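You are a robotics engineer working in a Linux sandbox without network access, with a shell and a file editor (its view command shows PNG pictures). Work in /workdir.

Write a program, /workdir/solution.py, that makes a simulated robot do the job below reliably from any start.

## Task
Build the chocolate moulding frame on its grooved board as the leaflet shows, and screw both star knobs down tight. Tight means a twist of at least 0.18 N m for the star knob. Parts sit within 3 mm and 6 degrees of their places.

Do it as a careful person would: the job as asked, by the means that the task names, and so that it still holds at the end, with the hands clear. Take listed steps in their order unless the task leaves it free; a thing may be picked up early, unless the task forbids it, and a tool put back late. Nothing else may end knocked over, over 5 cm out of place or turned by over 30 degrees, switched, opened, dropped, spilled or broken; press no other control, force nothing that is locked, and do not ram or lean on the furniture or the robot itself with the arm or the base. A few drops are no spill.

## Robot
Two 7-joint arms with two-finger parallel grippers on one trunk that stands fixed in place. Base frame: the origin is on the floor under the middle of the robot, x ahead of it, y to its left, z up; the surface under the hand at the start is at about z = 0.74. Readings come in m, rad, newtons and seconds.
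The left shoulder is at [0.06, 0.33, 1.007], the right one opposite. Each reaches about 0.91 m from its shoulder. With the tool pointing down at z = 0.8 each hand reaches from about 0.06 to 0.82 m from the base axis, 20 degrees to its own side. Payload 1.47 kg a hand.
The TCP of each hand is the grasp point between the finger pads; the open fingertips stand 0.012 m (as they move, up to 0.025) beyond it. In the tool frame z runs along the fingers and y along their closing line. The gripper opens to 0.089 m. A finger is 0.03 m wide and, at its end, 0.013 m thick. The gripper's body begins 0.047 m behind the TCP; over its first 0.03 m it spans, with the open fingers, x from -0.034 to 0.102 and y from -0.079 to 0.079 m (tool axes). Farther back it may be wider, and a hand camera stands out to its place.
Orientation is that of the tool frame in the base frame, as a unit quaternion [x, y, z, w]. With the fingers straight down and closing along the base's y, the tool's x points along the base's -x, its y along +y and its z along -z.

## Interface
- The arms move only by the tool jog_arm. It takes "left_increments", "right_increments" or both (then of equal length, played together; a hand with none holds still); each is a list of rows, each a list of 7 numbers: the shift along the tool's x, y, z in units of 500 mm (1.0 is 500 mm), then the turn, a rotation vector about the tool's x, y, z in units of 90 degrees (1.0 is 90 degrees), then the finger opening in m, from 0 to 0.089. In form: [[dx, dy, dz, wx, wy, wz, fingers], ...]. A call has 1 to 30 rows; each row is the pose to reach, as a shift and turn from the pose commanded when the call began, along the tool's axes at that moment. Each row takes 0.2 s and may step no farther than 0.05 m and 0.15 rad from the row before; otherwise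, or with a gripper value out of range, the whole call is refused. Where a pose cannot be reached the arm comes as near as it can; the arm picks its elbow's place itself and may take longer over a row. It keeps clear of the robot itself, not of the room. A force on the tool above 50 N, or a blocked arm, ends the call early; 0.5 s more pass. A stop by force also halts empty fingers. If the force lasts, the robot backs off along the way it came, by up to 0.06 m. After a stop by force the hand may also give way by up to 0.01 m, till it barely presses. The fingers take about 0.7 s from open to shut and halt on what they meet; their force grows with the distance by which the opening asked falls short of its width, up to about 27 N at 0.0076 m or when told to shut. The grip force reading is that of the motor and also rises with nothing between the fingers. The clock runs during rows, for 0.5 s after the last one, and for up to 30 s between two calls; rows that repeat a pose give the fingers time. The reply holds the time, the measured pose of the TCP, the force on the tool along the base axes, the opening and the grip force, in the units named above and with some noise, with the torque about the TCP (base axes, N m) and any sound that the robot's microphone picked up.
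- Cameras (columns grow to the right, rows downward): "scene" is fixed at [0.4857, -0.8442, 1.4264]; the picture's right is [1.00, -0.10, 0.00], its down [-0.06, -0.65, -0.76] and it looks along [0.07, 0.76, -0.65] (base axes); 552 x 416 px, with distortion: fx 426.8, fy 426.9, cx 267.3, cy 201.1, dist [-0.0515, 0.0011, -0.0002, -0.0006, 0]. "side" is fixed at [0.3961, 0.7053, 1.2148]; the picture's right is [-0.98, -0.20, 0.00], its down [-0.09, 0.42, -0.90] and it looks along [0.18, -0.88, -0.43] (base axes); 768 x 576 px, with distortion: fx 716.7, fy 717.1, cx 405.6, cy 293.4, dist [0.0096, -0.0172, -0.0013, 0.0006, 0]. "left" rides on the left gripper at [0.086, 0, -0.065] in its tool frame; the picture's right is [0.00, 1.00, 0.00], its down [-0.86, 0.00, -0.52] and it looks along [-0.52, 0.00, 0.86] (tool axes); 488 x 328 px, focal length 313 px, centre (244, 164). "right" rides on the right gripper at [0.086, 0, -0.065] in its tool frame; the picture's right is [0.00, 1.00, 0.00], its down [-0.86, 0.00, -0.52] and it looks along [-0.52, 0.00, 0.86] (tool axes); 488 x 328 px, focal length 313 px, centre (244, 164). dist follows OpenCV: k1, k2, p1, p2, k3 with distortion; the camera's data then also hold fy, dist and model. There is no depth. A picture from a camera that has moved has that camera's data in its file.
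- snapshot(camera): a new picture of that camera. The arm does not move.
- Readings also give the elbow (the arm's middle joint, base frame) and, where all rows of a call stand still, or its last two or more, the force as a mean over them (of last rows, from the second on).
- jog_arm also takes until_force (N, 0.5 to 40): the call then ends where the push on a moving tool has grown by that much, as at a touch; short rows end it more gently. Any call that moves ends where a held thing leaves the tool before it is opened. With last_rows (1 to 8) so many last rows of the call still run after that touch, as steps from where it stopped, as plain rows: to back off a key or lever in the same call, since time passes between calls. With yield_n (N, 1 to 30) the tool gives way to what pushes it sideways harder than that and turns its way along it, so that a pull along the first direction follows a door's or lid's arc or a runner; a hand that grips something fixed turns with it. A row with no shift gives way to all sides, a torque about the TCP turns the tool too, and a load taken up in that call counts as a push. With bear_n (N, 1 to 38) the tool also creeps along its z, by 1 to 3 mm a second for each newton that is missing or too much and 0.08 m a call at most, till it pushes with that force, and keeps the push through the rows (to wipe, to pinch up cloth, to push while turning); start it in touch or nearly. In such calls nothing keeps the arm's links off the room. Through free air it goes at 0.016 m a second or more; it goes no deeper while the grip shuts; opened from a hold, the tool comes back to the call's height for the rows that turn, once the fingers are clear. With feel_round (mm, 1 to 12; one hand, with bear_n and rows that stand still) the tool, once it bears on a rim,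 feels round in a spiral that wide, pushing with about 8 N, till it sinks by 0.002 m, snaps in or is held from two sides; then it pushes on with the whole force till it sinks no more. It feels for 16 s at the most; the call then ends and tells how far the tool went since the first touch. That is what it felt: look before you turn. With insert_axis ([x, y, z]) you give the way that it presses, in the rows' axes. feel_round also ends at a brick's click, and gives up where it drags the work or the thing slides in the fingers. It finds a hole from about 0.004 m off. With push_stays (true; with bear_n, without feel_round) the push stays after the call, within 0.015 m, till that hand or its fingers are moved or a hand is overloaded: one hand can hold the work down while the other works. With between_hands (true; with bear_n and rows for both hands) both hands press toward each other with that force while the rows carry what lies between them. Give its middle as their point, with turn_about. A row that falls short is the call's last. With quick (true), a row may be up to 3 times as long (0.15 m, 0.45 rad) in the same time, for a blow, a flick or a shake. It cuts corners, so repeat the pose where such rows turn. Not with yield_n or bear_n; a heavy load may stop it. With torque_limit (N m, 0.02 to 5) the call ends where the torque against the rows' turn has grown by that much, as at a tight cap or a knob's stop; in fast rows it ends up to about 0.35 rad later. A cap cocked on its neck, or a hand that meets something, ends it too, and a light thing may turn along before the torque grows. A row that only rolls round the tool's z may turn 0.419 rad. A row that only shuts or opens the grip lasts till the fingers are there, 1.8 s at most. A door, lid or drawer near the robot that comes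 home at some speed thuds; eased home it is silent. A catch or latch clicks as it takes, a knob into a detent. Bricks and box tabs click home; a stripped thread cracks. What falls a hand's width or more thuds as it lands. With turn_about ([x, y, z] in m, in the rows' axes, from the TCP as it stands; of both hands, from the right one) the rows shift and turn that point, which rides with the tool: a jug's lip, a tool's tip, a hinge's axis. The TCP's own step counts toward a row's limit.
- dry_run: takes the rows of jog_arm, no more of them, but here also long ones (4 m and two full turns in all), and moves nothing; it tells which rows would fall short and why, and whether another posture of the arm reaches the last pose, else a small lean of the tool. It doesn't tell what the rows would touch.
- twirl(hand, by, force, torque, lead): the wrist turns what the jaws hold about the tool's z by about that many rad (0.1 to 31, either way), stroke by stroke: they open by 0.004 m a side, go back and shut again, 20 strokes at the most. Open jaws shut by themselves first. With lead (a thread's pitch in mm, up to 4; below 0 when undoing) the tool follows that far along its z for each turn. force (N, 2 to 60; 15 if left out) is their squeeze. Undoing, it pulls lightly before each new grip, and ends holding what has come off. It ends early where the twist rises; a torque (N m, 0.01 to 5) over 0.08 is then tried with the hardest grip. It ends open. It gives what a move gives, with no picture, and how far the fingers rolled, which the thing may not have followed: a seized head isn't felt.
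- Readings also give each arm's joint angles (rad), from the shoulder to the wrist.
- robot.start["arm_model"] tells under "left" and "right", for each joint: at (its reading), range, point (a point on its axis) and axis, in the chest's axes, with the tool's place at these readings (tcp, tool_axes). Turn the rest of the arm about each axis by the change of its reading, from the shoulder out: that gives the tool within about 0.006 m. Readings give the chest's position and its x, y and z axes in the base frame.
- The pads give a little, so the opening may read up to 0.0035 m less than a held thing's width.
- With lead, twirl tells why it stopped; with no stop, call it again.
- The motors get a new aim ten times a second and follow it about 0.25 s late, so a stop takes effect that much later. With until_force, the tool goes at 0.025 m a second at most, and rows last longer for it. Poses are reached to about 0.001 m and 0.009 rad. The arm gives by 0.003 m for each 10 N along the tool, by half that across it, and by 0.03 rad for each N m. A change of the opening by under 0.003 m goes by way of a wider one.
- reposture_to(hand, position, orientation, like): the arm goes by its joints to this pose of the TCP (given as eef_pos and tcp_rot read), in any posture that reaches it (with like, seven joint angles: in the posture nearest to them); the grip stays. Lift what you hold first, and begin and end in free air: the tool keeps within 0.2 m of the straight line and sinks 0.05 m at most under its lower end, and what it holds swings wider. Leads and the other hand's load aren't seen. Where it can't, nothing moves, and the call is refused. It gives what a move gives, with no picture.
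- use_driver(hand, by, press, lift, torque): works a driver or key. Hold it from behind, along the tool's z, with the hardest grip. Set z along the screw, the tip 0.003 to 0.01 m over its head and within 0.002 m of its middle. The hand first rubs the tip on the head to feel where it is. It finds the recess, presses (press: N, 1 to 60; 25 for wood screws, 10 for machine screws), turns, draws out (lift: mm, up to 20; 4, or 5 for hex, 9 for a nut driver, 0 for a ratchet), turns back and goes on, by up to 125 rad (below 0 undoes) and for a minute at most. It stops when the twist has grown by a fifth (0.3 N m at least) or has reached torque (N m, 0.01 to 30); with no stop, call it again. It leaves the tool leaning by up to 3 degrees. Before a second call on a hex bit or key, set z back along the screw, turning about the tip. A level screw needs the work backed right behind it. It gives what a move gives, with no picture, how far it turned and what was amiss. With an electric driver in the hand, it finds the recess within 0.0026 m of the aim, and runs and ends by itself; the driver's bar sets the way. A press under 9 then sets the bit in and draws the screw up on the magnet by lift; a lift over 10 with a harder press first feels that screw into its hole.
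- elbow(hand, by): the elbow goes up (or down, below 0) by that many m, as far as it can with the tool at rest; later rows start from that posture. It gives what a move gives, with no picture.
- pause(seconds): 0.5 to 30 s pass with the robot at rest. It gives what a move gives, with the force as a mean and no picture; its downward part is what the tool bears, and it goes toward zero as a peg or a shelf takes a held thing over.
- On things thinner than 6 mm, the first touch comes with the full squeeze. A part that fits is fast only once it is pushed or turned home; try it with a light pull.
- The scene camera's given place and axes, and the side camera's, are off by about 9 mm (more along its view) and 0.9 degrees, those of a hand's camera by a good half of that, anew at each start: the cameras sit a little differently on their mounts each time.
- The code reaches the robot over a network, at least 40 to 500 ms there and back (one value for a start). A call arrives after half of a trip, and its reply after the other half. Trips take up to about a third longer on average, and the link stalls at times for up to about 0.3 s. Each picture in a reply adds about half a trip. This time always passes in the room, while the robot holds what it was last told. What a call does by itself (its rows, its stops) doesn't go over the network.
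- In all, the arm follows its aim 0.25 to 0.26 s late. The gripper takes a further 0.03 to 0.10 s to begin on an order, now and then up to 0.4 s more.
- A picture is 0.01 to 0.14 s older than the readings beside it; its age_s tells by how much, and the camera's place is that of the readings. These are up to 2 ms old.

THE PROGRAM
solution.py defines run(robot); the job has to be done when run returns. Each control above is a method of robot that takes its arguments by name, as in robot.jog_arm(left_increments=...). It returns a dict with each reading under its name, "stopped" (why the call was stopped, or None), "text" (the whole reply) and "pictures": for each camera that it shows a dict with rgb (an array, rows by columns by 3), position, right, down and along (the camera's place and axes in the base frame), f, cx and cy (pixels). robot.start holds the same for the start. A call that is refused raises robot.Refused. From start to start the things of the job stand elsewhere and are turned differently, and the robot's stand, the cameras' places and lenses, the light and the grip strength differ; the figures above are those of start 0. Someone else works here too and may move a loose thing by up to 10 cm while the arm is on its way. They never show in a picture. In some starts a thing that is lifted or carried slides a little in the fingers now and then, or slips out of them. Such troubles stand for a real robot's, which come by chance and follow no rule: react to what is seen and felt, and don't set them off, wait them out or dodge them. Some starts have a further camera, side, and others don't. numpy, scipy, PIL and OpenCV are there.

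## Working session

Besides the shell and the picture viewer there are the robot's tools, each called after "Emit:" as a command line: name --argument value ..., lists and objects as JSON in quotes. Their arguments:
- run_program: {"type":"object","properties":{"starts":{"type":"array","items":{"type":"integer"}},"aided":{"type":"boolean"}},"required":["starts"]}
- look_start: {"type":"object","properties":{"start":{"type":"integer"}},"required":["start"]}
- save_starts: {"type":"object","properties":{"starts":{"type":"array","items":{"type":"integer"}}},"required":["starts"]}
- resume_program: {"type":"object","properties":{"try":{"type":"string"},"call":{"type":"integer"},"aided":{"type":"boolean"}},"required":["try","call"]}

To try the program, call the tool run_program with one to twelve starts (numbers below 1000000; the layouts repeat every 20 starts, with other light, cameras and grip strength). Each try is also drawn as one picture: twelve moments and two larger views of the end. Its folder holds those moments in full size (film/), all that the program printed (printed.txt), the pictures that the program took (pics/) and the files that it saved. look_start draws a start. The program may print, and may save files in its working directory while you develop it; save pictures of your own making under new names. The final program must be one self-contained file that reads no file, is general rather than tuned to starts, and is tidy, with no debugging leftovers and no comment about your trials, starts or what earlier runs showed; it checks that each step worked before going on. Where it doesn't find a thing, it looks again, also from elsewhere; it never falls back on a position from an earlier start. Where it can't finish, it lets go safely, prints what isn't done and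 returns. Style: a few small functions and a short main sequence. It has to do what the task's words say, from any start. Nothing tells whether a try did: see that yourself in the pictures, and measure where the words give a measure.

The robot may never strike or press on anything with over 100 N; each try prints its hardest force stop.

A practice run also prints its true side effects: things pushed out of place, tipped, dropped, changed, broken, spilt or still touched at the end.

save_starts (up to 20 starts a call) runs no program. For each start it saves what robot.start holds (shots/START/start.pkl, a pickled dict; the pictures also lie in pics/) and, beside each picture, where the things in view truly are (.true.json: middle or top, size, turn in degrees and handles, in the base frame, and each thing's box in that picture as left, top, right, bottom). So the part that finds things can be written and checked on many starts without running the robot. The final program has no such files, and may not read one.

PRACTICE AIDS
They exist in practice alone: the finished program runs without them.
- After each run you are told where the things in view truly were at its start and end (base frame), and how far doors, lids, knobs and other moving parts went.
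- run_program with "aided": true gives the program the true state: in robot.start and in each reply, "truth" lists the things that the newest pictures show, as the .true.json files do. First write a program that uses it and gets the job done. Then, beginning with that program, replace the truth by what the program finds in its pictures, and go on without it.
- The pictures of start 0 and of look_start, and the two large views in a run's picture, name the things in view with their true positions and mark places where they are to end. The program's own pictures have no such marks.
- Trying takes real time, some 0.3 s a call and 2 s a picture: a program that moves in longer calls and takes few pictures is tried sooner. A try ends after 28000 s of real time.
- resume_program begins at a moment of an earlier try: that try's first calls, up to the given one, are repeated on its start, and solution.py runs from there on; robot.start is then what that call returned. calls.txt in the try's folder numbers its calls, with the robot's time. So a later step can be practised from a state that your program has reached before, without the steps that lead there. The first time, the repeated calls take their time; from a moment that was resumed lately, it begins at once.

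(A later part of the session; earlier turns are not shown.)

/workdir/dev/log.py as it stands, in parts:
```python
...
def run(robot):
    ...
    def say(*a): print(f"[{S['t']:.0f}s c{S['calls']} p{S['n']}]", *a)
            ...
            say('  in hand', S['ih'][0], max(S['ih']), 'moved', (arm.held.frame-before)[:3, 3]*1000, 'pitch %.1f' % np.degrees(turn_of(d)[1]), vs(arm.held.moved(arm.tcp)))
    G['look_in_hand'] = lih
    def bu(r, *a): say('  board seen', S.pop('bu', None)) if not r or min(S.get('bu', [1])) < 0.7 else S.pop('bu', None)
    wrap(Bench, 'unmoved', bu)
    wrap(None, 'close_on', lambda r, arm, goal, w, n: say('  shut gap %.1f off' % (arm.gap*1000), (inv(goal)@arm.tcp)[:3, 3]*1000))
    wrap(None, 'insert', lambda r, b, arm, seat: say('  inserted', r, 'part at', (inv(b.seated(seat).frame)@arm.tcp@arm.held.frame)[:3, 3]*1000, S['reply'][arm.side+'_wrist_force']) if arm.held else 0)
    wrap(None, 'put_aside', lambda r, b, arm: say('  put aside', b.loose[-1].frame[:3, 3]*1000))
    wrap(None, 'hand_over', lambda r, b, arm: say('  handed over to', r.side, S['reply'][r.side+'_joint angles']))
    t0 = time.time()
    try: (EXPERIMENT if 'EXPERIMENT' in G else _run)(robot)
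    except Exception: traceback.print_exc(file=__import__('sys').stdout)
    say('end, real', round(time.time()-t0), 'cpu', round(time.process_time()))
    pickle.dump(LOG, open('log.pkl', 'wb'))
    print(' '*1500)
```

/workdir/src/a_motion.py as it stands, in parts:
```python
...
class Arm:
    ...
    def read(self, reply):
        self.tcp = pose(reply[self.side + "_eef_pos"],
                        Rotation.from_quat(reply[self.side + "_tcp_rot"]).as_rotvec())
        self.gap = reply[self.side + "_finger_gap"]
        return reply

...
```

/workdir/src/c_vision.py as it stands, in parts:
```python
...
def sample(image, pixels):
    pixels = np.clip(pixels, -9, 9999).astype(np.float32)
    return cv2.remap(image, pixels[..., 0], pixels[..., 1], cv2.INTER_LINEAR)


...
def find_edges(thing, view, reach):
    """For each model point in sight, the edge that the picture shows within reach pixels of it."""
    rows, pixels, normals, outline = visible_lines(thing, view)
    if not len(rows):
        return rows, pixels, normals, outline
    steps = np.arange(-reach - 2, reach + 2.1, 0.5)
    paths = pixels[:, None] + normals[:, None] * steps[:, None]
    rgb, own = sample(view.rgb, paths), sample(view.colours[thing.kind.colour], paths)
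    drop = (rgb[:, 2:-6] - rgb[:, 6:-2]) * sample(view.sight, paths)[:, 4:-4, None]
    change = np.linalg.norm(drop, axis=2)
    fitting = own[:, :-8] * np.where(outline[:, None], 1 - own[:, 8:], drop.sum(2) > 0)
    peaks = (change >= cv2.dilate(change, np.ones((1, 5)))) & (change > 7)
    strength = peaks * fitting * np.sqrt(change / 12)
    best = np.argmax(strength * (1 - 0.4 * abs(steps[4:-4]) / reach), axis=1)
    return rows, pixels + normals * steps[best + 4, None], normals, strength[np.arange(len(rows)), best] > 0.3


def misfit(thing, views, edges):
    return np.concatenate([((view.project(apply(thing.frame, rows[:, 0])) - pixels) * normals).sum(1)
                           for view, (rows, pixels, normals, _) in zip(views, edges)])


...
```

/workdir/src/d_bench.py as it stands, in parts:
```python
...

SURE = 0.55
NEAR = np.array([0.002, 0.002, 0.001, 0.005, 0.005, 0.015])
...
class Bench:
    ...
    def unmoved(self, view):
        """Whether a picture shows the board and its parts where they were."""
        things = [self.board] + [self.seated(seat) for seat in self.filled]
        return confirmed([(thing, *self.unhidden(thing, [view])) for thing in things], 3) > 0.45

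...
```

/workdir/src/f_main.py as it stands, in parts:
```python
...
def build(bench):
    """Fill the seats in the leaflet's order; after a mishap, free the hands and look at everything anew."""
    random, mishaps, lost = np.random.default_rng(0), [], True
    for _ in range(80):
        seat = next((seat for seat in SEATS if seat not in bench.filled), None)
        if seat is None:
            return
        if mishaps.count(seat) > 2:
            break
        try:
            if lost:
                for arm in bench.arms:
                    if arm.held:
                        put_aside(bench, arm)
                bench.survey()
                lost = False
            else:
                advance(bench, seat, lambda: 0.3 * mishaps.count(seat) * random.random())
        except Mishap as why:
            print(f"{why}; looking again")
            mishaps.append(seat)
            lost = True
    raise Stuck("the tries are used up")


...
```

View /workdir/pics/m1.png

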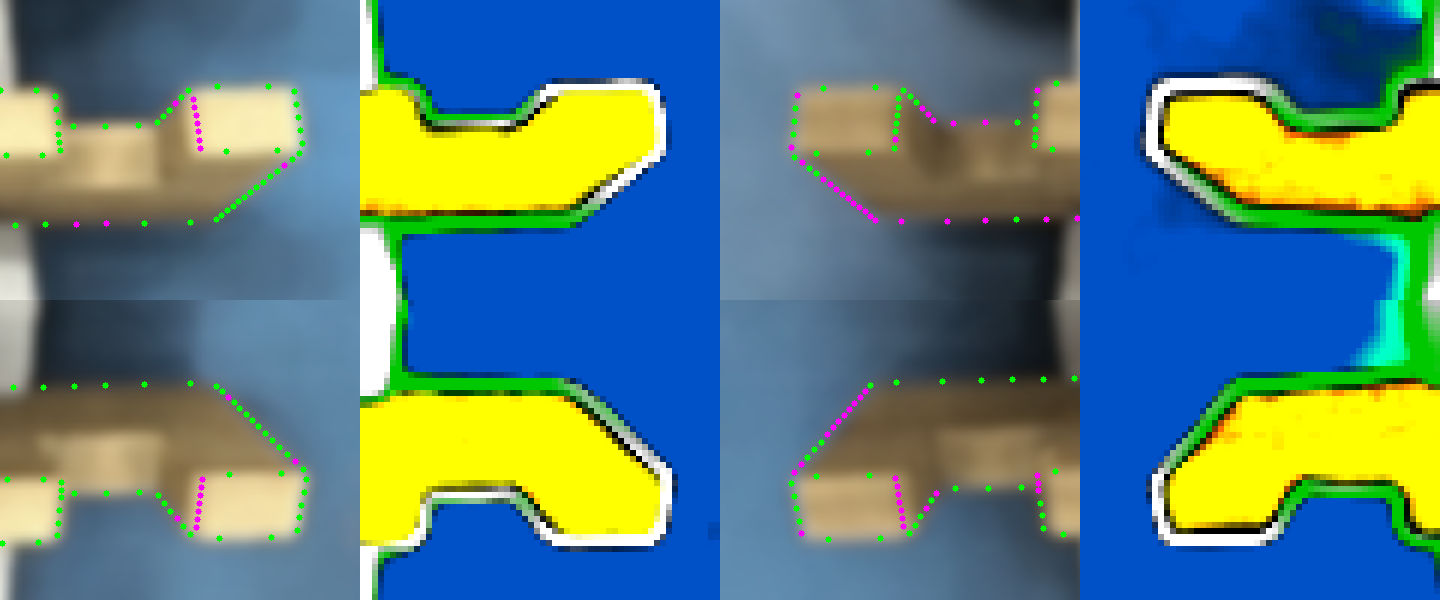

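```bash
cd /workdir; export OMP_NUM_THREADS=1 OPENBLAS_NUM_THREADS=1; python3 - <<'E'
p='src/c_vision.py'; s=open(p).read()
old=s[s.index("    steps = np.arange(-reach - 2, reach + 2.1, 0.5)"):s.index("def misfit")]
new='''    steps = np.arange(-reach - 3, reach + 2.1, 0.5)
    paths = pixels[:, None] + normals[:, None] * steps[:, None]
    rgb, own = sample(view.rgb, paths), sample(view.colours[thing.kind.colour], paths)
    drop = (rgb[:, 4:-6] - rgb[:, 8:-2]) * sample(view.sight, paths)[:, 6:-4, None]
    change = np.linalg.norm(drop, axis=2)
    fitting = np.maximum(own[:, :-10], own[:, 2:-8]) * np.where(outline[:, None], 1 - own[:, 10:], drop.sum(2) > 0)
    peaks = (change >= cv2.dilate(change, np.ones((1, 5)))) & (change > 7)
    strength = peaks * fitting * np.sqrt(change / 12)
    best = np.argmax(strength * (1 - 0.4 * abs(steps[6:-4]) / reach), axis=1)
    return rows, pixels + normals * steps[best + 6, None], normals, strength[np.arange(len(rows)), best] > 0.3


'''
s=s.replace(old,new); open(p,'w').write(s)
p='src/d_bench.py'; s=open(p).read()
s=s.replace("SURE = 0.55","SURE = 0.5").replace("for thing in things], 3) > 0.45","for thing in things], 3) > 0.55")
open(p,'w').write(s)
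E
python3 dev/t9.py hi 011_start0  2>/dev/null; python3 dev/t9.py i 011_start6 2>/dev/null | awk '{print $3,$4,$5}' | tr '\n' ';'; cat dev/t5.py
```

```text
011_start0
20 inspect end slat 0.91 [-0.15  0.04 -1.25 -0.14  0.03 -0.46]
23 end slat 0.96 moved [0.13 0.22 0.19] -0.8 err [ 0.64 -0.16 -0.4 ] board 0.97 [0.24, 0.79, 0.1]
24 end slat 1.03 moved [0.03 0.08 0.16] -0.0 err [ 0.66 -0.19 -1.41] board 0.93 [0.66, 0.57, 0.09]
25 holds end slat 0.89 [-0.3  -0.37 -0.94 -0.51  0.1  -0.02]
27 inspect cross slat 0.9 [-0.6  -0.05 -0.26 -0.41 -0.03 -0.39]
30 cross slat 1.05 moved [0.93 0.09 0.54] -0.1 err [-0.41 -0.1  -1.1 ] board 0.98 [0.19, 0.63, 0.06]
31 cross slat 1.05 moved [ 0.11 -0.1   0.2 ] -0.1 err [ 0.08 -0.26 -1.4 ] board 0.94 [0.28, 0.57, 0.04]
32 holds cross slat 0.89 [ 0.37 -0.68 -0.71 -2.47  0.01  0.1 ]
34 inspect cross slat 0.62 [-0.38 -0.09 -0.74 -0.9  -0.06 -0.13]
48 holds end slat 0.89 [-0.17 -0.47 -0.92 -0.59  0.07 -0.09]
50 holds cross slat 0.88 [ 0.78 -0.6  -0.86 -2.27  0.06 -0.  ]
52 inspect cross slat 0.86 [-0.49  0.21 -0.14 -0.51 -0.   -0.36]
66 holds end slat 0.88 [ 0.01 -0.39 -0.98 -0.16  0.   -0.01]
68 holds cross slat 0.9 [ 0.48 -0.85 -1.37 -2.54 -0.04  0.04]
70 inspect cross slat 0.92 [-0.67  0.48 -0.08 -0.37  0.03 -0.37]
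  ;end slat 0.92;end slat 0.88;cross slat 0.92;cross slat 0.86;cross slat 0.92;cross slat 0.85;cross slat 0.93;cross slat 0.82;end slat 0.97;end slat 0.89;side rail 0.91;side rail 0.87;dividing rail 0.92;dividing rail 0.81;side rail 0.92;side rail 0.87;clamp bar 0.96;side rail 0.86;cross slat 0.57;side rail 0.87;clamp bar 0.95;clamp bar 0.87;clamp bar 0.95;clamp bar 0.86;clamp bar 0.94;clamp bar 0.86;clamp bar 0.96;exec(open('dev/load.py').read())
for r in (DATA if len(sys.argv)<2 else [DATA[int(k)] for k in sys.argv[1]]):
    arms,views,board,th=load(r); t0=time.time()
    survey=views[:4]+views[8:12]
    b=Thing(BOARD,next(candidates(BOARD,'wood',survey,[0.768],table_top(survey)))); print(r,diff(b,board))
    align(b,views[4:8]+views[12:],FLAT,(24,16,10,6,4,3,2,2),list(arms.values())); print('  board',round(b.score,2),diff(b,board),round(time.time()-t0,1))
    found=detect(KINDS.values(),views); left=list(th)
    for u in found:
        m=[t for t in th if t.kind is u.kind and np.linalg.norm(t.frame[:3,3]-u.frame[:3,3])<0.015]
        print('   ',u.kind.name,round(u.score,2),diff(u,m[0]) if m else f'FALSE {u.frame[:3,3]*1000}')
        if m and m[0] in left: left.remove(m[0])
    print('   missed',[(t.kind.name,t.frame[:3,3]) for t in left],round(time.time()-t0,1))
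```

```bash
cd /workdir; sed -i 's/mishaps.count(seat) > 2:/mishaps.count(seat) > 3:/' src/f_main.py; python3 - <<'E'
p='/workdir/dev/log.py'; s=open(p).read()
s=s.replace("    t0 = time.time()\n","""    _tw = robot.twirl
    class R:
        def __getattr__(s, n): return getattr(robot, n)
        def twirl(s, **k):
            r = _tw(**k); say('  twirl', k.get('by'), r['stopped'], [l for l in r['text'].split('\\n') if 'roll' in l or 'turn' in l][:2], 'z %.1f' % (r[k['hand']+'_eef_pos'][2]*1000)); return r
    t0 = time.time()
""").replace("else _run)(robot)","else _run)(R())")
open(p,'w').write(s)
E
cat src/*.py dev/log.py > solution.py; python3 -c "import solution"
```

```text
(no output)
```

Emit:
run_program --starts '[0,1,3,5,10,17]' --aided true

```text
start 0: the program ran to its end; ended at 912 s after 520 calls; force stops 0; side effects: none; picture: runs/012_start0/film.png
truly, at the start (base frame, m): grooved board middle [0.543, -0.149, 0.778], turned -93.0 degrees; end slat middle [0.534, 0.203, 0.762], turned -6.0 degrees; cross slat middle [0.725, 0.15, 0.755], turned -84.0 degrees; cross slat middle [0.538, 0.243, 0.762], turned -6.0 degrees; cross slat middle [0.53, 0.164, 0.762], turned -6.0 degrees; end slat middle [0.525, 0.124, 0.762], turned -6.0 degrees; side rail middle [0.717, -0.16, 0.76], turned -96.0 degrees; dividing rail middle [0.759, -0.165, 0.76], turned -96.0 degrees; side rail middle [0.801, -0.169, 0.76], turned -96.0 degrees; clamp bar middle [0.516, -0.341, 0.75], turned -89.0 degrees; clamp bar middle [0.518, -0.391, 0.75], turned -92.0 degrees; star knob middle [0.637, -0.372, 0.752], turned -86.0 degrees; star knob middle [0.517, -0.466, 0.752], turned 148.0 degrees; cross slat holder middle [0.53, 0.164, 0.748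], turned -96.0 degrees
truly, at the end (base frame, m): grooved board middle [0.543, -0.149, 0.778], turned -93.0 degrees; end slat middle [0.548, -0.04, 0.779], turned -3.0 degrees; cross slat middle [0.543, -0.148, 0.779], turned -3.0 degrees; cross slat middle [0.546, -0.094, 0.779], turned -3.0 degrees; cross slat middle [0.54, -0.202, 0.779], turned -3.0 degrees; end slat middle [0.537, -0.256, 0.779], turned -3.0 degrees; side rail middle [0.475, -0.145, 0.781], turned -93.0 degrees; dividing rail middle [0.543, -0.148, 0.781], turned -93.0 degrees; side rail middle [0.61, -0.151, 0.781], turned -93.0 degrees; clamp bar middle [0.549, -0.017, 0.796], turned -94.0 degrees; clamp bar middle [0.535, -0.28, 0.796], turned -93.0 degrees; star knob middle [0.635, -0.373, 0.752], turned -86.0 degrees; star knob middle [0.517, -0.466, 0.752], turned 148.0 degrees; grinding disc middle [0.497, -0.575, 0.754], turned -90.0 degrees; bridge bar middle [0.527, -0.67, 0.749], turned -90.0 degrees; splash hood middle [0.647, -0.575, 0.768], turned -90.0 degrees
0.3 -0.5] yaw-0.1 tilt0.0/0.0
[863s c494 p145]   sits True 0.78 [ 0.4 -0.4  0.2] err[-0.3 -0.3 -0.3] yaw-0.6 tilt0.3/0.0 | seat err[-0.8  0.1 -0.5] yaw0.9 tilt0.0/0.0
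[869s c498 p147]   board 0.7 err[-0.4 -0.3 -0.3] yaw-0.0 tilt0.0/0.0
[869s c498 p147]   sits True 0.86 [ 0.7 -0.3 -0.8] err[-0.6  0.3 -1. ] yaw-0.3 tilt0.6/0.0 | seat err[-1.3  0.6 -0.2] yaw-0.0 tilt0.0/0.0
[869s c498 p147] survey board 0.7 err[-0.4 -0.3 -0.3] yaw-0.0 tilt0.0/0.0 [array([-2.8, -0.4,  2.3, -7.5,  4.3, 15.2]), array([-0.4,  1.3, -4.7, -2.6, -2.4,  3.7])]
      star knob 0.97 [ 635 -373  751]; star knob 0.96 [ 517 -466  752]
[886s c505 p149] inspect star knob 0.86 err[ 0.1  0.9 -0.3] yaw29.9 tilt0.7/0.0
[886s c505 p149]   grip right hold [ 0. -0. 25.] pitch 0.00 lean 0.00 open 44
[893s c509 p150]   hover 0.86 err[-0.1  0.7 -0.5] yaw29.9 tilt0.7/0.0
the fingers didn't get hold of the star knob; looking again
Stopped: the tries are used up. Not done: star knob, star knob
[912s c520 p150] end, real 974 cpu 46

start 1: the program ran to its end; ended at 686 s after 407 calls; force stops 0; side effects: none; picture: runs/012_start1/film.png
truly, at the start (base frame, m): grooved board middle [0.543, -0.17, 0.778], turned -89.0 degrees; end slat middle [0.575, 0.225, 0.755], turned 180.0 degrees; cross slat middle [0.553, 0.023, 0.762], turned -2.0 degrees; cross slat middle [0.557, 0.183, 0.762], turned -2.0 degrees; cross slat middle [0.555, 0.103, 0.762], turned -2.0 degrees; end slat middle [0.68, 0.105, 0.755], turned 91.0 degrees; side rail middle [0.682, -0.185, 0.76], turned -90.0 degrees; dividing rail middle [0.724, -0.185, 0.76], turned -90.0 degrees; side rail middle [0.803, -0.217, 0.747], turned 89.0 degrees; clamp bar middle [0.503, -0.518, 0.75], turned -81.0 degrees; clamp bar middle [0.57, -0.424, 0.75], turned -88.0 degrees; star knob middle [0.762, -0.413, 0.752], turned -15.0 degrees; star knob middle [0.435, -0.414, 0.752], turned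 -71.0 degrees; cross slat holder middle [0.555, 0.103, 0.748], turned -92.0 degrees; grinding disc middle [0.497, -0.625, 0.754], turned -90.0 degrees; splash hood middle [0.647, -0.625, 0.768], turned -90.0 degrees
truly, at the end (base frame, m): grooved board middle [0.543, -0.17, 0.778], turned -89.0 degrees; end slat middle [0.542, -0.062, 0.779], turned -179.0 degrees; cross slat middle [0.545, -0.224, 0.779], turned 1.0 degrees; cross slat middle [0.543, -0.116, 0.779], turned 1.0 degrees; cross slat middle [0.544, -0.17, 0.779], turned 1.0 degrees; end slat middle [0.546, -0.279, 0.779], turned -179.0 degrees; side rail middle [0.476, -0.172, 0.781], turned -89.0 degrees; dividing rail middle [0.544, -0.171, 0.781], turned -89.0 degrees; side rail middle [0.803, -0.217, 0.747], turned 89.0 degrees; clamp bar middle [0.503, -0.518, 0.75], turned -81.0 degrees; clamp bar middle [0.57, -0.424, 0.75], turned -88.0 degrees; star knob middle [0.762, -0.413, 0.752], turned -15.0 degrees; star knob middle [0.435, -0.414, 0.752], turned -71.0 degrees; grinding disc middle [0.497, -0.625, 0.754], turned -90.0 degrees; splash hood middle [0.647, -0.625, 0.768], turned -90.0 degrees; bridge bar middle [0.527, -0.72, 0.749], turned -90.0 degrees
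7] yaw-0.1 tilt0.2/0.0
[652s c393 p126]   board 0.94 err[ 0.2 -0.8 -0.5] yaw-0.1 tilt0.2/0.0
[652s c393 p126]   sits True 0.82 [-0.4 -0.   0.5] err[0.8 0.2 0. ] yaw0.0 tilt0.4/0.0 | seat err[ 1.2  0.2 -0.5] yaw-0.1 tilt0.2/0.0
[652s c393 p126] survey board 0.94 err[ 0.2 -0.8 -0.5] yaw-0.1 tilt0.2/0.0 [array([ 4.9, -4.1, -1.8,  8.7,  3.4,  3.4]), array([ 2.2,  1.6, -0.1,  2.8,  3.7,  1.1])]
      star knob 0.96 [ 436 -413  752]; star knob 0.96 [ 763 -412  753]; clamp bar 0.95 [ 504 -518  750]; clamp bar 0.94 [ 570 -424  751]; side rail 0.80 [ 803 -217  748] LYING
[666s c397 p128] inspect side rail 0.58 err[ 0.   0.5 -0.1] yaw0.4 tilt89.4/90.0
[666s c397 p128]   grip right hold [-26.3   0.   18.2] pitch 1.57 lean 0.16 open 41
[674s c400 p129]   hover 0.96 err[-0.5  0.1 -1. ] yaw0.4 tilt89.4/90.0
the fingers didn't get hold of the side rail; looking again
Stopped: the tries are used up. Not done: side rail, clamp bar, clamp bar, star knob, star knob
[686s c407 p129] end, real 754 cpu 56

start 3: the program ran to its end; ended at 1147 s after 526 calls; force stops 0; side effects: none; picture: runs/012_start3/film.png
truly, at the start (base frame, m): grooved board middle [0.497, -0.054, 0.778], turned -91.0 degrees; end slat middle [0.501, 0.275, 0.762], turned 5.0 degrees; cross slat middle [0.513, 0.156, 0.762], turned 5.0 degrees; cross slat middle [0.498, 0.315, 0.762], turned 5.0 degrees; cross slat middle [0.711, 0.25, 0.755], turned -78.0 degrees; end slat middle [0.509, 0.196, 0.762], turned 5.0 degrees; side rail middle [0.648, -0.028, 0.76], turned -85.0 degrees; dividing rail middle [0.714, -0.211, 0.755], turned 90.0 degrees; side rail middle [0.732, -0.02, 0.76], turned -85.0 degrees; clamp bar middle [0.469, -0.242, 0.75], turned -90.0 degrees; clamp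 bar middle [0.511, -0.296, 0.75], turned -91.0 degrees; star knob middle [0.458, -0.351, 0.752], turned 50.0 degrees; star knob middle [0.632, -0.368, 0.752], turned -21.0 degrees; cross slat holder middle [0.505, 0.236, 0.748], turned -85.0 degrees; grinding disc middle [0.447, -0.475, 0.754], turned -90.0 degrees
truly, at the end (base frame, m): grooved board middle [0.497, -0.054, 0.778], turned -91.0 degrees; end slat middle [0.499, 0.053, 0.779], turned -1.0 degrees; cross slat middle [0.497, -0.109, 0.779], turned -1.0 degrees; cross slat middle [0.497, -0.055, 0.779], turned -1.0 degrees; cross slat middle [0.498, -0.001, 0.779], turned -1.0 degrees; end slat middle [0.496, -0.163, 0.779], turned -1.0 degrees; side rail middle [0.429, -0.053, 0.781], turned -91.0 degrees; dividing rail middle [0.498, -0.054, 0.781], turned 89.0 degrees; side rail middle [0.565, -0.056, 0.781], turned -91.0 degrees; clamp bar middle [0.499, 0.076, 0.796], turned -91.0 degrees; clamp bar middle [0.496, -0.185, 0.796], turned -91.0 degrees; star knob middle [0.459, -0.352, 0.752], turned 50.0 degrees; star knob middle [0.632, -0.368, 0.752], turned -21.0 degrees; grinding disc middle [0.447, -0.475, 0.754], turned -90.0 degrees; bridge bar middle [0.477, -0.57, 0.749], turned -90.0 degrees; wing nut middle [0.432, -0.635, 0.75], turned -90.0 degrees
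0.9] yaw0.3 tilt0.1/0.0
[1089s c502 p145]   sits True 0.86 [ 0.3  0.9 -0.2] err[ 0.3 -1.2 -1.4] yaw0.1 tilt1.1/0.0 | seat err[ 0.  -2.1 -1.1] yaw0.3 tilt0.1/0.0
[1102s c507 p147]   board 0.7 err[ 0.3 -0.5 -0.7] yaw0.3 tilt0.1/0.0
[1102s c507 p147]   sits True 0.87 [-0.8 -0.9  0.1] err[-0.7 -0.7 -0.5] yaw0.1 tilt0.6/0.0 | seat err[ 0.1  0.2 -0.6] yaw0.3 tilt0.1/0.0
[1102s c507 p147] survey board 0.7 err[ 0.3 -0.5 -0.7] yaw0.3 tilt0.1/0.0 [array([2.1, 0.5, 6.3, 1.1, 6.5, 7.4]), array([  1.2,  -1.4, -11.5,  -4.8,  -5.1,  -9.5])]
      star knob 0.97 [ 633 -367  751]; star knob 0.97 [ 460 -351  751]
[1121s c514 p149] inspect star knob 0.92 err[-0.7 -0.4  0. ] yaw-89.8 tilt3.2/0.0
[1121s c514 p149]   grip right hold [ 0. -0. 25.] pitch 0.00 lean 0.00 open 44
[1129s c518 p150]   hover 0.86 err[-0.7 -1.  -0.2] yaw-89.7 tilt3.2/0.0
the fingers didn't get hold of the star knob; looking again
Stopped: the tries are used up. Not done: star knob, star knob
[1147s c526 p150] end, real 1118 cpu 48

start 5: the program ran to its end; ended at 1261 s after 773 calls; force stops 0; side effects: none; picture: runs/012_start5/film.png
truly, at the start (base frame, m): grooved board middle [0.585, -0.091, 0.778], turned -94.0 degrees; end slat middle [0.58, 0.247, 0.762], turned 0.0 degrees; cross slat middle [0.581, 0.127, 0.762], turned 0.0 degrees; cross slat middle [0.58, 0.287, 0.762], turned 0.0 degrees; cross slat middle [0.58, 0.207, 0.762], turned 0.0 degrees; end slat middle [0.76, 0.185, 0.755], turned -99.0 degrees; side rail middle [0.74, -0.093, 0.76], turned -87.0 degrees; dividing rail middle [0.782, -0.091, 0.76], turned -87.0 degrees; side rail middle [0.854, 0.059, 0.753], turned -80.0 degrees; clamp bar middle [0.582, -0.291, 0.75], turned -90.0 degrees; clamp bar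 middle [0.56, -0.396, 0.75], turned -55.0 degrees; star knob middle [0.748, -0.387, 0.752], turned -82.0 degrees; star knob middle [0.782, -0.285, 0.752], turned 98.0 degrees; cross slat holder middle [0.58, 0.207, 0.748], turned -90.0 degrees; grinding disc middle [0.547, -0.525, 0.754], turned -90.0 degrees; splash hood middle [0.697, -0.525, 0.768], turned -90.0 degrees
truly, at the end (base frame, m): grooved board middle [0.585, -0.091, 0.778], turned -94.0 degrees; end slat middle [0.592, 0.017, 0.779], turned -4.0 degrees; cross slat middle [0.581, -0.145, 0.779], turned -4.0 degrees; cross slat middle [0.588, -0.037, 0.779], turned 176.0 degrees; cross slat middle [0.585, -0.091, 0.779], turned -4.0 degrees; end slat middle [0.578, -0.199, 0.779], turned 176.0 degrees; side rail middle [0.517, -0.087, 0.781], turned -94.0 degrees; dividing rail middle [0.585, -0.091, 0.781], turned -94.0 degrees; side rail middle [0.652, -0.095, 0.781], turned -94.0 degrees; clamp bar middle [0.594, 0.04, 0.796], turned -94.0 degrees; clamp bar middle [0.577, -0.222, 0.796], turned -94.0 degrees; star knob middle [0.748, -0.387, 0.752], turned -82.0 degrees; star knob middle [0.782, -0.285, 0.752], turned 98.0 degrees; grinding disc middle [0.547, -0.525, 0.754], turned -90.0 degrees; bridge bar middle [0.577, -0.62, 0.749], turned -90.0 degrees; wing nut middle [0.532, -0.685, 0.75], turned -90.0 degrees
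w0.3 tilt0.0/0.0
[1217s c749 p233]   sits True 0.87 [-0.3 -0.5  0.3] err[ 0.1 -0.1  0.1] yaw0.3 tilt1.0/0.0 | seat err[ 0.3  0.4 -0.2] yaw0.3 tilt0.0/0.0
[1226s c754 p235]   board 0.7 err[-0.7  0.1 -0.2] yaw0.2 tilt0.0/0.0
[1226s c754 p235]   sits True 0.88 [-0.8 -0.6 -0.4] err[-0.1  0.4 -0.4] yaw-0.0 tilt0.7/0.0 | seat err[ 0.7  1.  -0.1] yaw0.2 tilt0.0/0.0
[1226s c754 p235] survey board 0.7 err[-0.7  0.1 -0.2] yaw0.2 tilt0.0/0.0 [array([ 1.4, -3. ,  1. , -7.9,  7.5, -0.2]), array([  2.8,  -4.8,  -1. ,   6.2,   3.5, -14.3])]
      star knob 0.97 [ 780 -286  753]; star knob 0.96 [ 747 -387  753]
[1240s c761 p237] inspect star knob 0.9 err[-0.5 -0.2  0.2] yaw-89.6 tilt1.3/0.0
[1240s c761 p237]   grip right hold [-0.  0. 25.] pitch 0.00 lean 0.16 open 46
[1247s c765 p238]   hover 0.93 err[-0.3 -0.2  0. ] yaw-89.6 tilt1.3/0.0
the fingers didn't get hold of the star knob; looking again
Stopped: the tries are used up. Not done: star knob, star knob
[1262s c773 p238] end, real 1363 cpu 104

start 10: the program ran to its end; ended at 1317 s after 629 calls; force stops 0; side effects: none; picture: runs/012_start10/film.png
truly, at the start (base frame, m): grooved board middle [0.518, 0.009, 0.778], turned -93.0 degrees; end slat middle [0.552, 0.428, 0.755], turned -5.0 degrees; cross slat middle [0.526, 0.218, 0.762], turned -1.0 degrees; cross slat middle [0.742, 0.267, 0.755], turned 126.0 degrees; cross slat middle [0.527, 0.298, 0.762], turned -1.0 degrees; end slat middle [0.527, 0.258, 0.762], turned -1.0 degrees; side rail middle [0.703, 0.022, 0.76], turned -90.0 degrees; dividing rail middle [0.745, 0.022, 0.76], turned -90.0 degrees; side rail middle [0.787, 0.022, 0.76], turned -90.0 degrees; clamp bar middle [0.567, -0.279, 0.75], turned -58.0 degrees; clamp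 bar middle [0.783, -0.283, 0.75], turned 170.0 degrees; star knob middle [0.673, -0.171, 0.752], turned 61.0 degrees; star knob middle [0.712, -0.32, 0.752], turned 49.0 degrees; cross slat holder middle [0.527, 0.298, 0.748], turned -91.0 degrees; grinding disc middle [0.497, -0.425, 0.754], turned -90.0 degrees; splash hood middle [0.647, -0.425, 0.768], turned -90.0 degrees
truly, at the end (base frame, m): grooved board middle [0.518, 0.009, 0.778], turned -93.0 degrees; end slat middle [0.523, 0.116, 0.779], turned -3.0 degrees; cross slat middle [0.515, -0.045, 0.779], turned -3.0 degrees; cross slat middle [0.52, 0.063, 0.779], turned 177.0 degrees; cross slat middle [0.518, 0.009, 0.779], turned -3.0 degrees; end slat middle [0.513, -0.099, 0.779], turned -3.0 degrees; side rail middle [0.45, 0.012, 0.781], turned -93.0 degrees; dividing rail middle [0.518, 0.009, 0.781], turned -93.0 degrees; side rail middle [0.586, 0.006, 0.781], turned -93.0 degrees; clamp bar middle [0.524, 0.14, 0.796], turned -92.0 degrees; clamp bar middle [0.511, -0.122, 0.796], turned -92.0 degrees; star knob middle [0.672, -0.17, 0.752], turned 61.0 degrees; star knob middle [0.712, -0.32, 0.752], turned 49.0 degrees; grinding disc middle [0.497, -0.425, 0.754], turned -90.0 degrees; wing nut middle [0.482, -0.585, 0.75], turned -90.0 degrees; bridge bar middle [0.527, -0.52, 0.749], turned -90.0 degrees
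79]   board 0.7 err[-0.3 -0.5 -1. ] yaw0.9 tilt0.1/0.0
[1254s c603 p179]   sits True 0.87 [-0.1  0.3  0.3] err[ 0.6  0.3 -0.5] yaw0.5 tilt0.2/0.0 | seat err[ 0.7 -0.  -0.8] yaw-0.1 tilt0.1/0.0
[1267s c608 p181]   board 0.69 err[ 0.1  1.7 -0.5] yaw0.7 tilt0.0/0.0
[1267s c608 p181]   sits True 0.64 [ 0.2 -0.8  0.6] err[ 0.2 -0.7  0.1] yaw0.3 tilt0.4/0.0 | seat err[-0.   0.2 -0.5] yaw-0.3 tilt0.0/0.0
[1267s c608 p181] survey board 0.69 err[ 0.1  1.7 -0.5] yaw0.7 tilt0.0/0.0 [array([-0.7, -0.4,  2.3,  5.4, 11.1, -4. ]), array([ 1.5,  2.4, -7.9,  1.7,  4.8, -2.7])]
      star knob 0.95 [ 673 -170  751]
[1286s c616 p183] inspect star knob 0.75 err[-0.2 -0.6 -0.3] yaw30.8 tilt2.8/0.0
[1286s c616 p183]   grip right hold [ 0.  0. 25.] pitch 0.00 lean 0.00 open 44
[1297s c620 p184]   hover 0.73 err[ 0.5  0.3 -0.5] yaw30.8 tilt2.8/0.0
the fingers didn't get hold of the star knob; looking again
Stopped: the tries are used up. Not done: star knob, star knob
[1317s c629 p184] end, real 1298 cpu 75

start 17: the program ran to its end; ended at 1464 s after 832 calls; force stops 0; side effects: none; picture: runs/012_start17/film.png
truly, at the start (base frame, m): grooved board middle [0.564, -0.168, 0.778], turned -90.0 degrees; end slat middle [0.657, 0.166, 0.762], turned -5.0 degrees; cross slat middle [0.646, 0.046, 0.762], turned -5.0 degrees; cross slat middle [0.66, 0.206, 0.762], turned -5.0 degrees; cross slat middle [0.653, 0.126, 0.762], turned -5.0 degrees; end slat middle [0.65, 0.086, 0.762], turned -5.0 degrees; side rail middle [0.748, -0.158, 0.76], turned -89.0 degrees; dividing rail middle [0.79, -0.157, 0.76], turned -89.0 degrees; side rail middle [0.832, -0.156, 0.76], turned -89.0 degrees; clamp bar middle [0.612, -0.433, 0.75], turned 98.0 degrees; clamp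 bar middle [0.799, -0.516, 0.75], turned 95.0 degrees; star knob middle [0.708, -0.345, 0.752], turned 60.0 degrees; star knob middle [0.553, -0.541, 0.752], turned -167.0 degrees; cross slat holder middle [0.653, 0.126, 0.748], turned -95.0 degrees; grinding disc middle [0.547, -0.625, 0.754], turned -90.0 degrees
truly, at the end (base frame, m): grooved board middle [0.564, -0.168, 0.778], turned -90.0 degrees; end slat middle [0.563, -0.06, 0.779], turned 0.0 degrees; cross slat middle [0.565, -0.222, 0.779], turned 0.0 degrees; cross slat middle [0.564, -0.114, 0.779], turned 0.0 degrees; cross slat middle [0.564, -0.168, 0.779], turned 0.0 degrees; end slat middle [0.565, -0.276, 0.779], turned 0.0 degrees; side rail middle [0.496, -0.168, 0.781], turned -89.0 degrees; dividing rail middle [0.565, -0.167, 0.781], turned -89.0 degrees; side rail middle [0.632, -0.167, 0.781], turned -89.0 degrees; clamp bar middle [0.562, -0.037, 0.796], turned 90.0 degrees; clamp bar middle [0.565, -0.299, 0.796], turned 91.0 degrees; star knob middle [0.707, -0.341, 0.752], turned 60.0 degrees; star knob middle [0.553, -0.541, 0.752], turned -167.0 degrees; grinding disc middle [0.547, -0.625, 0.754], turned -90.0 degrees
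.2 0.9] yaw0.5 tilt0.0/0.0
[1410s c807 p254]   sits True 0.86 [ 1.   1.5 -0.7] err[0.2 0.2 0.2] yaw0.4 tilt0.5/0.0 | seat err[-0.8 -1.3  0.9] yaw0.5 tilt0.0/0.0
[1416s c811 p256]   board 0.7 err[-0.3  0.1  1.1] yaw0.5 tilt0.0/0.0
[1416s c811 p256]   sits True 0.87 [ 0.   0.4 -1.1] err[-0.   1.3 -0. ] yaw-0.6 tilt1.5/0.0 | seat err[-0.1  0.8  1. ] yaw-0.5 tilt0.0/0.0
[1416s c811 p256] survey board 0.7 err[-0.3  0.1  1.1] yaw0.5 tilt0.0/0.0 [array([-2.8, -1.7, -9.7, -3. , 13.9, -1. ]), array([-2.9, -3.9,  0.5,  3. , -2. ,  5.8])]
      star knob 0.97 [ 708 -343  753]; star knob 0.96 [ 553 -541  753]
[1432s c818 p258] inspect star knob 0.95 err[0.7 0.4 0.1] yaw-90.0 tilt1.0/0.0
[1432s c818 p258]   grip right hold [-0.  0. 25.] pitch 0.00 lean 0.00 open 44
[1444s c823 p259]   hover 0.94 err[ 0.6 -0.2 -0. ] yaw-90.0 tilt1.0/0.0
the fingers didn't get hold of the star knob; looking again
Stopped: the tries are used up. Not done: star knob, star knob
[1464s c832 p259] end, real 1528 cpu 103
```

```bash
cd /workdir; for s in 0 1 3 5 10 17; do echo == $s; grep -n -B2 "looking again\|STOP\|SOUND\|put aside" runs/012_start$s/printed.txt | grep -v "^--" | grep "looking again\|STOP\|SOUND\|put aside" | cut -c1-150; done; tail -12 runs/012_start0/moves.txt | cut -c1-220;  tail -9 runs/012_start1/moves.txt | cut -c1-220
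```

```text
== 0
96:the fingers didn't get hold of the star knob; looking again
106:the fingers didn't get hold of the star knob; looking again
116:the fingers didn't get hold of the star knob; looking again
126:the fingers didn't get hold of the star knob; looking again
== 1
69:the fingers didn't get hold of the side rail; looking again
79:the fingers didn't get hold of the side rail; looking again
89:the fingers didn't get hold of the side rail; looking again
99:the fingers didn't get hold of the side rail; looking again
== 3
96:the fingers didn't get hold of the star knob; looking again
106:the fingers didn't get hold of the star knob; looking again
116:the fingers didn't get hold of the star knob; looking again
126:the fingers didn't get hold of the star knob; looking again
== 5
36:the left arm fell short; looking again
37:[283s c162 p46]   put aside [713.6 206.4 754. ]
52:the left arm fell short; looking again
53:[394s c229 p69]   put aside [471.6 100.5 752.8]
68:the left arm fell short; looking again
69:[498s c295 p92]   put aside [722.5 198.3 754. ]
117:the fingers didn't get hold of the side rail; looking again
154:the fingers didn't get hold of the star knob; looking again
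164:the fingers didn't get hold of the star knob; looking again
174:the fingers didn't get hold of the star knob; looking again
184:the fingers didn't get hold of the star knob; looking again
== 10
12:the end slat is not home in its place; looking again
75:the dividing rail sits askew in the fingers; looking again
76:[647s c305 p85]   put aside [779.1 314.8 752.2]
117:no star knob is in sight; looking again
127:the fingers didn't get hold of the star knob; looking again
137:the fingers didn't get hold of the star knob; looking again
147:the fingers didn't get hold of the star knob; looking again
== 17
45:the left arm fell short; looking again
46:[384s c205 p53]   put aside [507.8  99.3 754.8]
75:the side rail is not home in its place; looking again
107:the dividing rail is not home in its place; looking again
116:the dividing rail has been moved; looking again
152:the fingers didn't get hold of the clamp bar; looking again
169:the fingers didn't get hold of the star knob; looking again
179:the fingers didn't get hold of the star knob; looking again
189:the fingers didn't get hold of the star knob; looking again
199:the fingers didn't get hold of the star knob; looking again
508 r 3 advance/grasp/travel/move [ 636 -377  827] err 3.0 0.008 tw -2.99 st 0.508 [0.13, 0.53, -0.24, 1.75, 0.16, 0.89, -0.25] [0.2, 0.1, 0.1] gap 43.9 {'until_force': 8} 
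510 r 2 grasp/settle/travel/move [ 635 -374  799] err 0.7 0.004 tw -3.00 st 0.504 [0.12, 0.58, -0.23, 1.76, 0.18, 0.83, -0.27] [-0.1, -1.2, -0.8] gap 43.9 {'until_force': 8} 
511 r 2 build/advance/grasp/settle [ 635 -374  799] err 0.6 0.009 tw -2.99 st 0.504 [0.12, 0.58, -0.22, 1.76, 0.18, 0.83, -0.27] [0.5, -0.3, 0.1] gap 43.9  
512 r 2 build/advance/grasp/settle [ 635 -374  798] err 0.5 0.006 tw -3.00 st 0.504 [0.12, 0.58, -0.22, 1.76, 0.18, 0.83, -0.27] [-0.5, -0.5, -0.1] gap 43.9  
513 r 2 build/advance/grasp/settle [ 635 -374  798] err 0.4 0.002 tw -3.00 st 0.504 [0.12, 0.58, -0.22, 1.76, 0.18, 0.83, -0.27] [0.0, 0.4, 0.3] gap 43.9  
514 r 2 build/advance/grasp/settle [ 636 -374  798] err 1.1 0.006 tw -2.99 st 0.505 [0.12, 0.58, -0.23, 1.76, 0.18, 0.82, -0.27] [-0.4, -0.4, 1.2] gap 43.9  
515 r 7 grasp/g/close_on/move [ 635 -373  777] err 0.9 0.005 tw -2.99 st 0.503 [0.11, 0.62, -0.22, 1.77, 0.19, 0.78, -0.27] [-0.2, -0.2, -0.7] gap 43.9 {'until_force': 6} 
516 r 4 grasp/g/close_on/grip [ 635 -373  777] err 0.1 0.002 tw -2.99 st 0.503 [0.11, 0.62, -0.22, 1.77, 0.19, 0.78, -0.27] [0.5, 0.4, -0.6] gap 35.6  
517 r 4 grasp/g/close_on/grip [ 635 -373  777] err 0.1 0.000 tw -2.99 st 0.503 [0.11, 0.62, -0.22, 1.77, 0.19, 0.78, -0.27] [-0.4, -0.3, 0.6] gap 44.6  
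518 r 4 grasp/g/close_on/move [ 636 -374  798] err 0.4 0.002 tw -2.99 st 0.505 [0.12, 0.58, -0.22, 1.76, 0.18, 0.83, -0.26] [0.3, 0.4, 0.7] gap 44.6  
519 r 4 run/run/travel/move [ 636 -374  880] err 0.7 0.000 tw -2.99 st 0.517 [0.13, 0.46, -0.24, 1.7, 0.13, 1.01, -0.23] [0.3, 0.1, 0.1] gap 44.6  
520 r 10 run/run/travel/move [ 360 -450 1049] err 1.4 0.008 tw -2.03 st 0.380 [0.06, -0.57, -0.34, 2.29, -0.18, 1.4, -0.93] [-0.3, 0.1, -0.6] gap 44.6  
398 r 15 advance/grasp/travel/move [ 792 -193  881] err 1.6 0.007 tw -1.75 st 0.630 [-0.11, 1.04, 0.58, 0.86, -0.42, 1.14, -1.27] [-0.3, -0.4, -0.2] gap 40.8  
399 r 3 advance/grasp/travel/move [ 792 -193  818] err 1.6 0.002 tw -1.75 st 0.624 [-0.12, 1.1, 0.56, 0.94, -0.43, 1.01, -1.26] [0.4, -0.2, 0.3] gap 40.8 {'until_force': 8} 
401 r 2 grasp/settle/travel/move [ 795 -194  790] err 1.3 0.002 tw -1.75 st 0.626 [-0.11, 1.16, 0.54, 0.92, -0.44, 0.97, -1.26] [0.5, -0.4, -0.1] gap 40.8 {'until_force': 8} 
402 r 2 build/advance/grasp/settle [ 794 -194  789] err 1.5 0.001 tw -1.75 st 0.625 [-0.11, 1.16, 0.54, 0.92, -0.44, 0.97, -1.26] [-0.3, -0.1, -0.2] gap 40.8  
403 r 2 build/advance/grasp/settle [ 795 -194  790] err 0.5 0.001 tw -1.75 st 0.626 [-0.1, 1.16, 0.54, 0.92, -0.44, 0.97, -1.26] [0.1, 0.8, 0.7] gap 40.8  
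404 r 7 grasp/g/close_on/move [ 801 -194  774] err 6.6 0.004 tw -1.75 st 0.632 [-0.08, 1.22, 0.53, 0.84, -0.44, 0.99, -1.28] [-1.1, -0.4, 0.1] gap 40.8 {'until_force': 6} stopped in row 7 (right hand): the force on the t
405 r 4 grasp/g/close_on/move [ 795 -194  790] err 0.6 0.000 tw -1.75 st 0.626 [-0.1, 1.16, 0.54, 0.92, -0.43, 0.97, -1.27] [-0.5, -0.2, 0.2] gap 40.8  
406 r 4 run/run/travel/move [ 793 -195  880] err 2.2 0.007 tw -1.75 st 0.630 [-0.1, 1.04, 0.56, 0.86, -0.4, 1.13, -1.28] [-0.2, -0.2, 0.4] gap 40.8  
407 r 15 run/run/travel/move [ 362 -447 1050] err 3.9 0.005 tw -2.03 st 0.383 [-0.83, -0.57, 0.35, 2.29, 0.19, 1.4, -1.31] [-1.5, -0.7, 0.1] gap 40.8  
```

```bash
cd /workdir; for s in 0 3 5 10 17; do grep "close_on/grip" runs/012_start$s/moves.txt | tail -8 | grep -o "gap [0-9.]*" | tr '\n' ' '; echo; done; sed -n 29,37p runs/012_start5/printed.txt | cut -c1-200; awk '$1>=140 && $1<=160' runs/012_start5/moves.txt | cut -c1-200
```

```text
gap 35.5 gap 44.6 gap 35.5 gap 44.7 gap 35.5 gap 44.6 gap 35.6 gap 44.6 
gap 35.6 gap 44.2 gap 35.5 gap 44.6 gap 35.9 gap 44.4 gap 35.5 gap 44.5 
gap 36.9 gap 46.2 gap 36.8 gap 45.9 gap 36.7 gap 45.9 gap 37.1 gap 45.9 
gap 24.1 gap 24.0 gap 35.5 gap 44.5 gap 35.6 gap 44.4 gap 35.6 gap 44.6 
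gap 35.5 gap 44.3 gap 36.1 gap 43.6 gap 35.6 gap 44.4 gap 35.5 gap 44.4 
[236s c135 p41]   sits True 0.86 [-0.2  0.4 -0.2] err[ 0.8  0.7 -0.3] yaw0.3 tilt2.9/0.0 | seat err[ 1.   0.4 -0.2] yaw0.3 tilt0.1/0.0
[245s c140 p43] inspect cross slat 0.93 err[-0.1  0.3 -0.2] yaw0.4 tilt0.3/0.0
[245s c140 p43]   grip left hold [-30.   0.  22.] pitch 0.00 lean 0.00 open 21
[251s c143 p44]   hover 0.97 err[-0.6  0.2 -0.1] yaw0.4 tilt0.2/0.0
[259s c148 p44]   shut gap 8.1 off [0.2 0.5 0.5]
[265s c153 p45]   in hand 0.87 0.87 moved [-0.1 -0.2  0.2] pitch -0.0 err[-0.7  0.2 -1.6] yaw0.4 tilt0.0/0.0
[267s c155 p46]   in hand 0.91 0.91 moved [0.  0.  0.1] pitch -0.0 err[-0.8  0.1 -0.9] yaw-0.0 tilt0.4/1.0
the left arm fell short; looking again
[283s c162 p46]   put aside [713.6 206.4 754. ]
141 l 14 advance/grasp/travel/move [610 288 881] err 1.7 0.002 tw 3.23 st 0.491 [2.35, -0.61, -2.1, 1.8, -0.59, 1.09, 0.47] [0.3, -0.3, -0.1] gap 21.0  
142 l 3 advance/grasp/travel/move [609 288 835] err 1.3 0.002 tw 3.22 st 0.481 [2.4, -0.67, -2.18, 1.84, -0.65, 0.99, 0.51] [0.1, -0.6, 0.5] gap 21.0 {'until_force': 8} 
144 l 2 grasp/settle/travel/move [609 287 806] err 0.8 0.002 tw 3.23 st 0.477 [2.43, -0.71, -2.22, 1.85, -0.7, 0.94, 0.54] [0.4, 0.3, 0.1] gap 21.0 {'until_force': 8} 
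145 l 2 build/advance/grasp/settle [610 286 806] err 1.0 0.001 tw 3.23 st 0.478 [2.43, -0.72, -2.22, 1.85, -0.7, 0.94, 0.54] [0.2, 0.3, 1.4] gap 21.0  
146 l 2 build/advance/grasp/settle [610 287 805] err 1.2 0.008 tw 3.23 st 0.480 [2.44, -0.72, -2.23, 1.84, -0.71, 0.95, 0.54] [-0.2, 0.1, -0.2] gap 21.0  
147 l 7 grasp/g/close_on/move [610 287 783] err 0.8 0.001 tw 3.23 st 0.476 [2.45, -0.76, -2.25, 1.85, -0.75, 0.91, 0.56] [-0.2, -0.5, 0.5] gap 21.0 {'until_force': 6} 
148 l 4 grasp/g/close_on/grip [610 287 783] err 0.1 0.000 tw 3.23 st 0.476 [2.45, -0.76, -2.25, 1.85, -0.75, 0.91, 0.56] [-0.7, -0.4, 0.4] gap 8.1  
149 l 7 build/advance/lift/move [610 287 813] err 0.2 0.000 tw 3.23 st 0.479 [2.41, -0.71, -2.2, 1.85, -0.7, 0.96, 0.54] [0.1, 1.0, -0.8] gap 8.1 {'until_force': 15} 
150 l 3 g/insert/travel/move [609 286 880] err 1.1 0.000 tw 3.23 st 0.490 [2.36, -0.6, -2.11, 1.81, -0.59, 1.08, 0.48] [-0.7, -0.4, -0.9] gap 8.1  
151 l 10 g/insert/travel/move [620 -22 878] err 17.6 0.005 tw 3.64 st 0.597 [3.06, -1.26, -1.69, 1.13, -1.25, 1.6, 0.98] [0.3, -0.2, -0.1] gap 8.1  
152 l 2 g/insert/travel/move [619 -24 878] err 15.6 0.002 tw 3.64 st 0.598 [3.06, -1.34, -1.57, 1.12, -1.36, 1.67, 0.99] [0.5, -0.3, -0.4] gap 8.1  
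154 l 3 g/insert/travel/move [620 -27 858] err 44.7 0.014 tw 3.65 st 0.594 [3.05, -1.39, -1.55, 1.15, -1.42, 1.65, 1.02] [-0.3, 0.1, -0.9] gap 8.1 {'until_force': 8} 
156 l 3 insert/settle/travel/move [620 -28 846] err 35.7 0.012 tw 3.66 st 0.594 [3.06, -1.41, -1.57, 1.15, -1.42, 1.64, 1.02] [-1.1, 0.7, -1.3] gap 8.1 {'until_force': 8} 
157 l 2 g/put_aside/travel/move [620 -28 853] err 26.7 0.000 tw 3.66 st 0.595 [3.06, -1.39, -1.56, 1.14, -1.41, 1.65, 1.01] [-1.1, 0.8, -0.2] gap 8.1  
158 l 13 g/put_aside/travel/move [713 240 879] err 3.7 0.004 tw 4.79 st 0.596 [2.63, -1.33, -1.57, 1.13, -1.35, 1.67, 2.15] [-0.3, 0.6, -0.2] gap 8.1  
159 l 3 g/put_aside/travel/move [718 238 807] err 2.7 0.008 tw 4.80 st 0.590 [2.62, -1.43, -1.64, 1.18, -1.41, 1.55, 2.17] [-0.6, 0.4, -0.5] gap 8.1 {'until_force': 8} 
160 l 13 build/g/put_aside/move [715 236 776] err 3.4 0.003 tw 4.80 st 0.586 [2.61, -1.46, -1.68, 1.2, -1.43, 1.51, 2.18] [0.2, 0.3, 2.4] gap 8.1 {'until_force': 6} 
```

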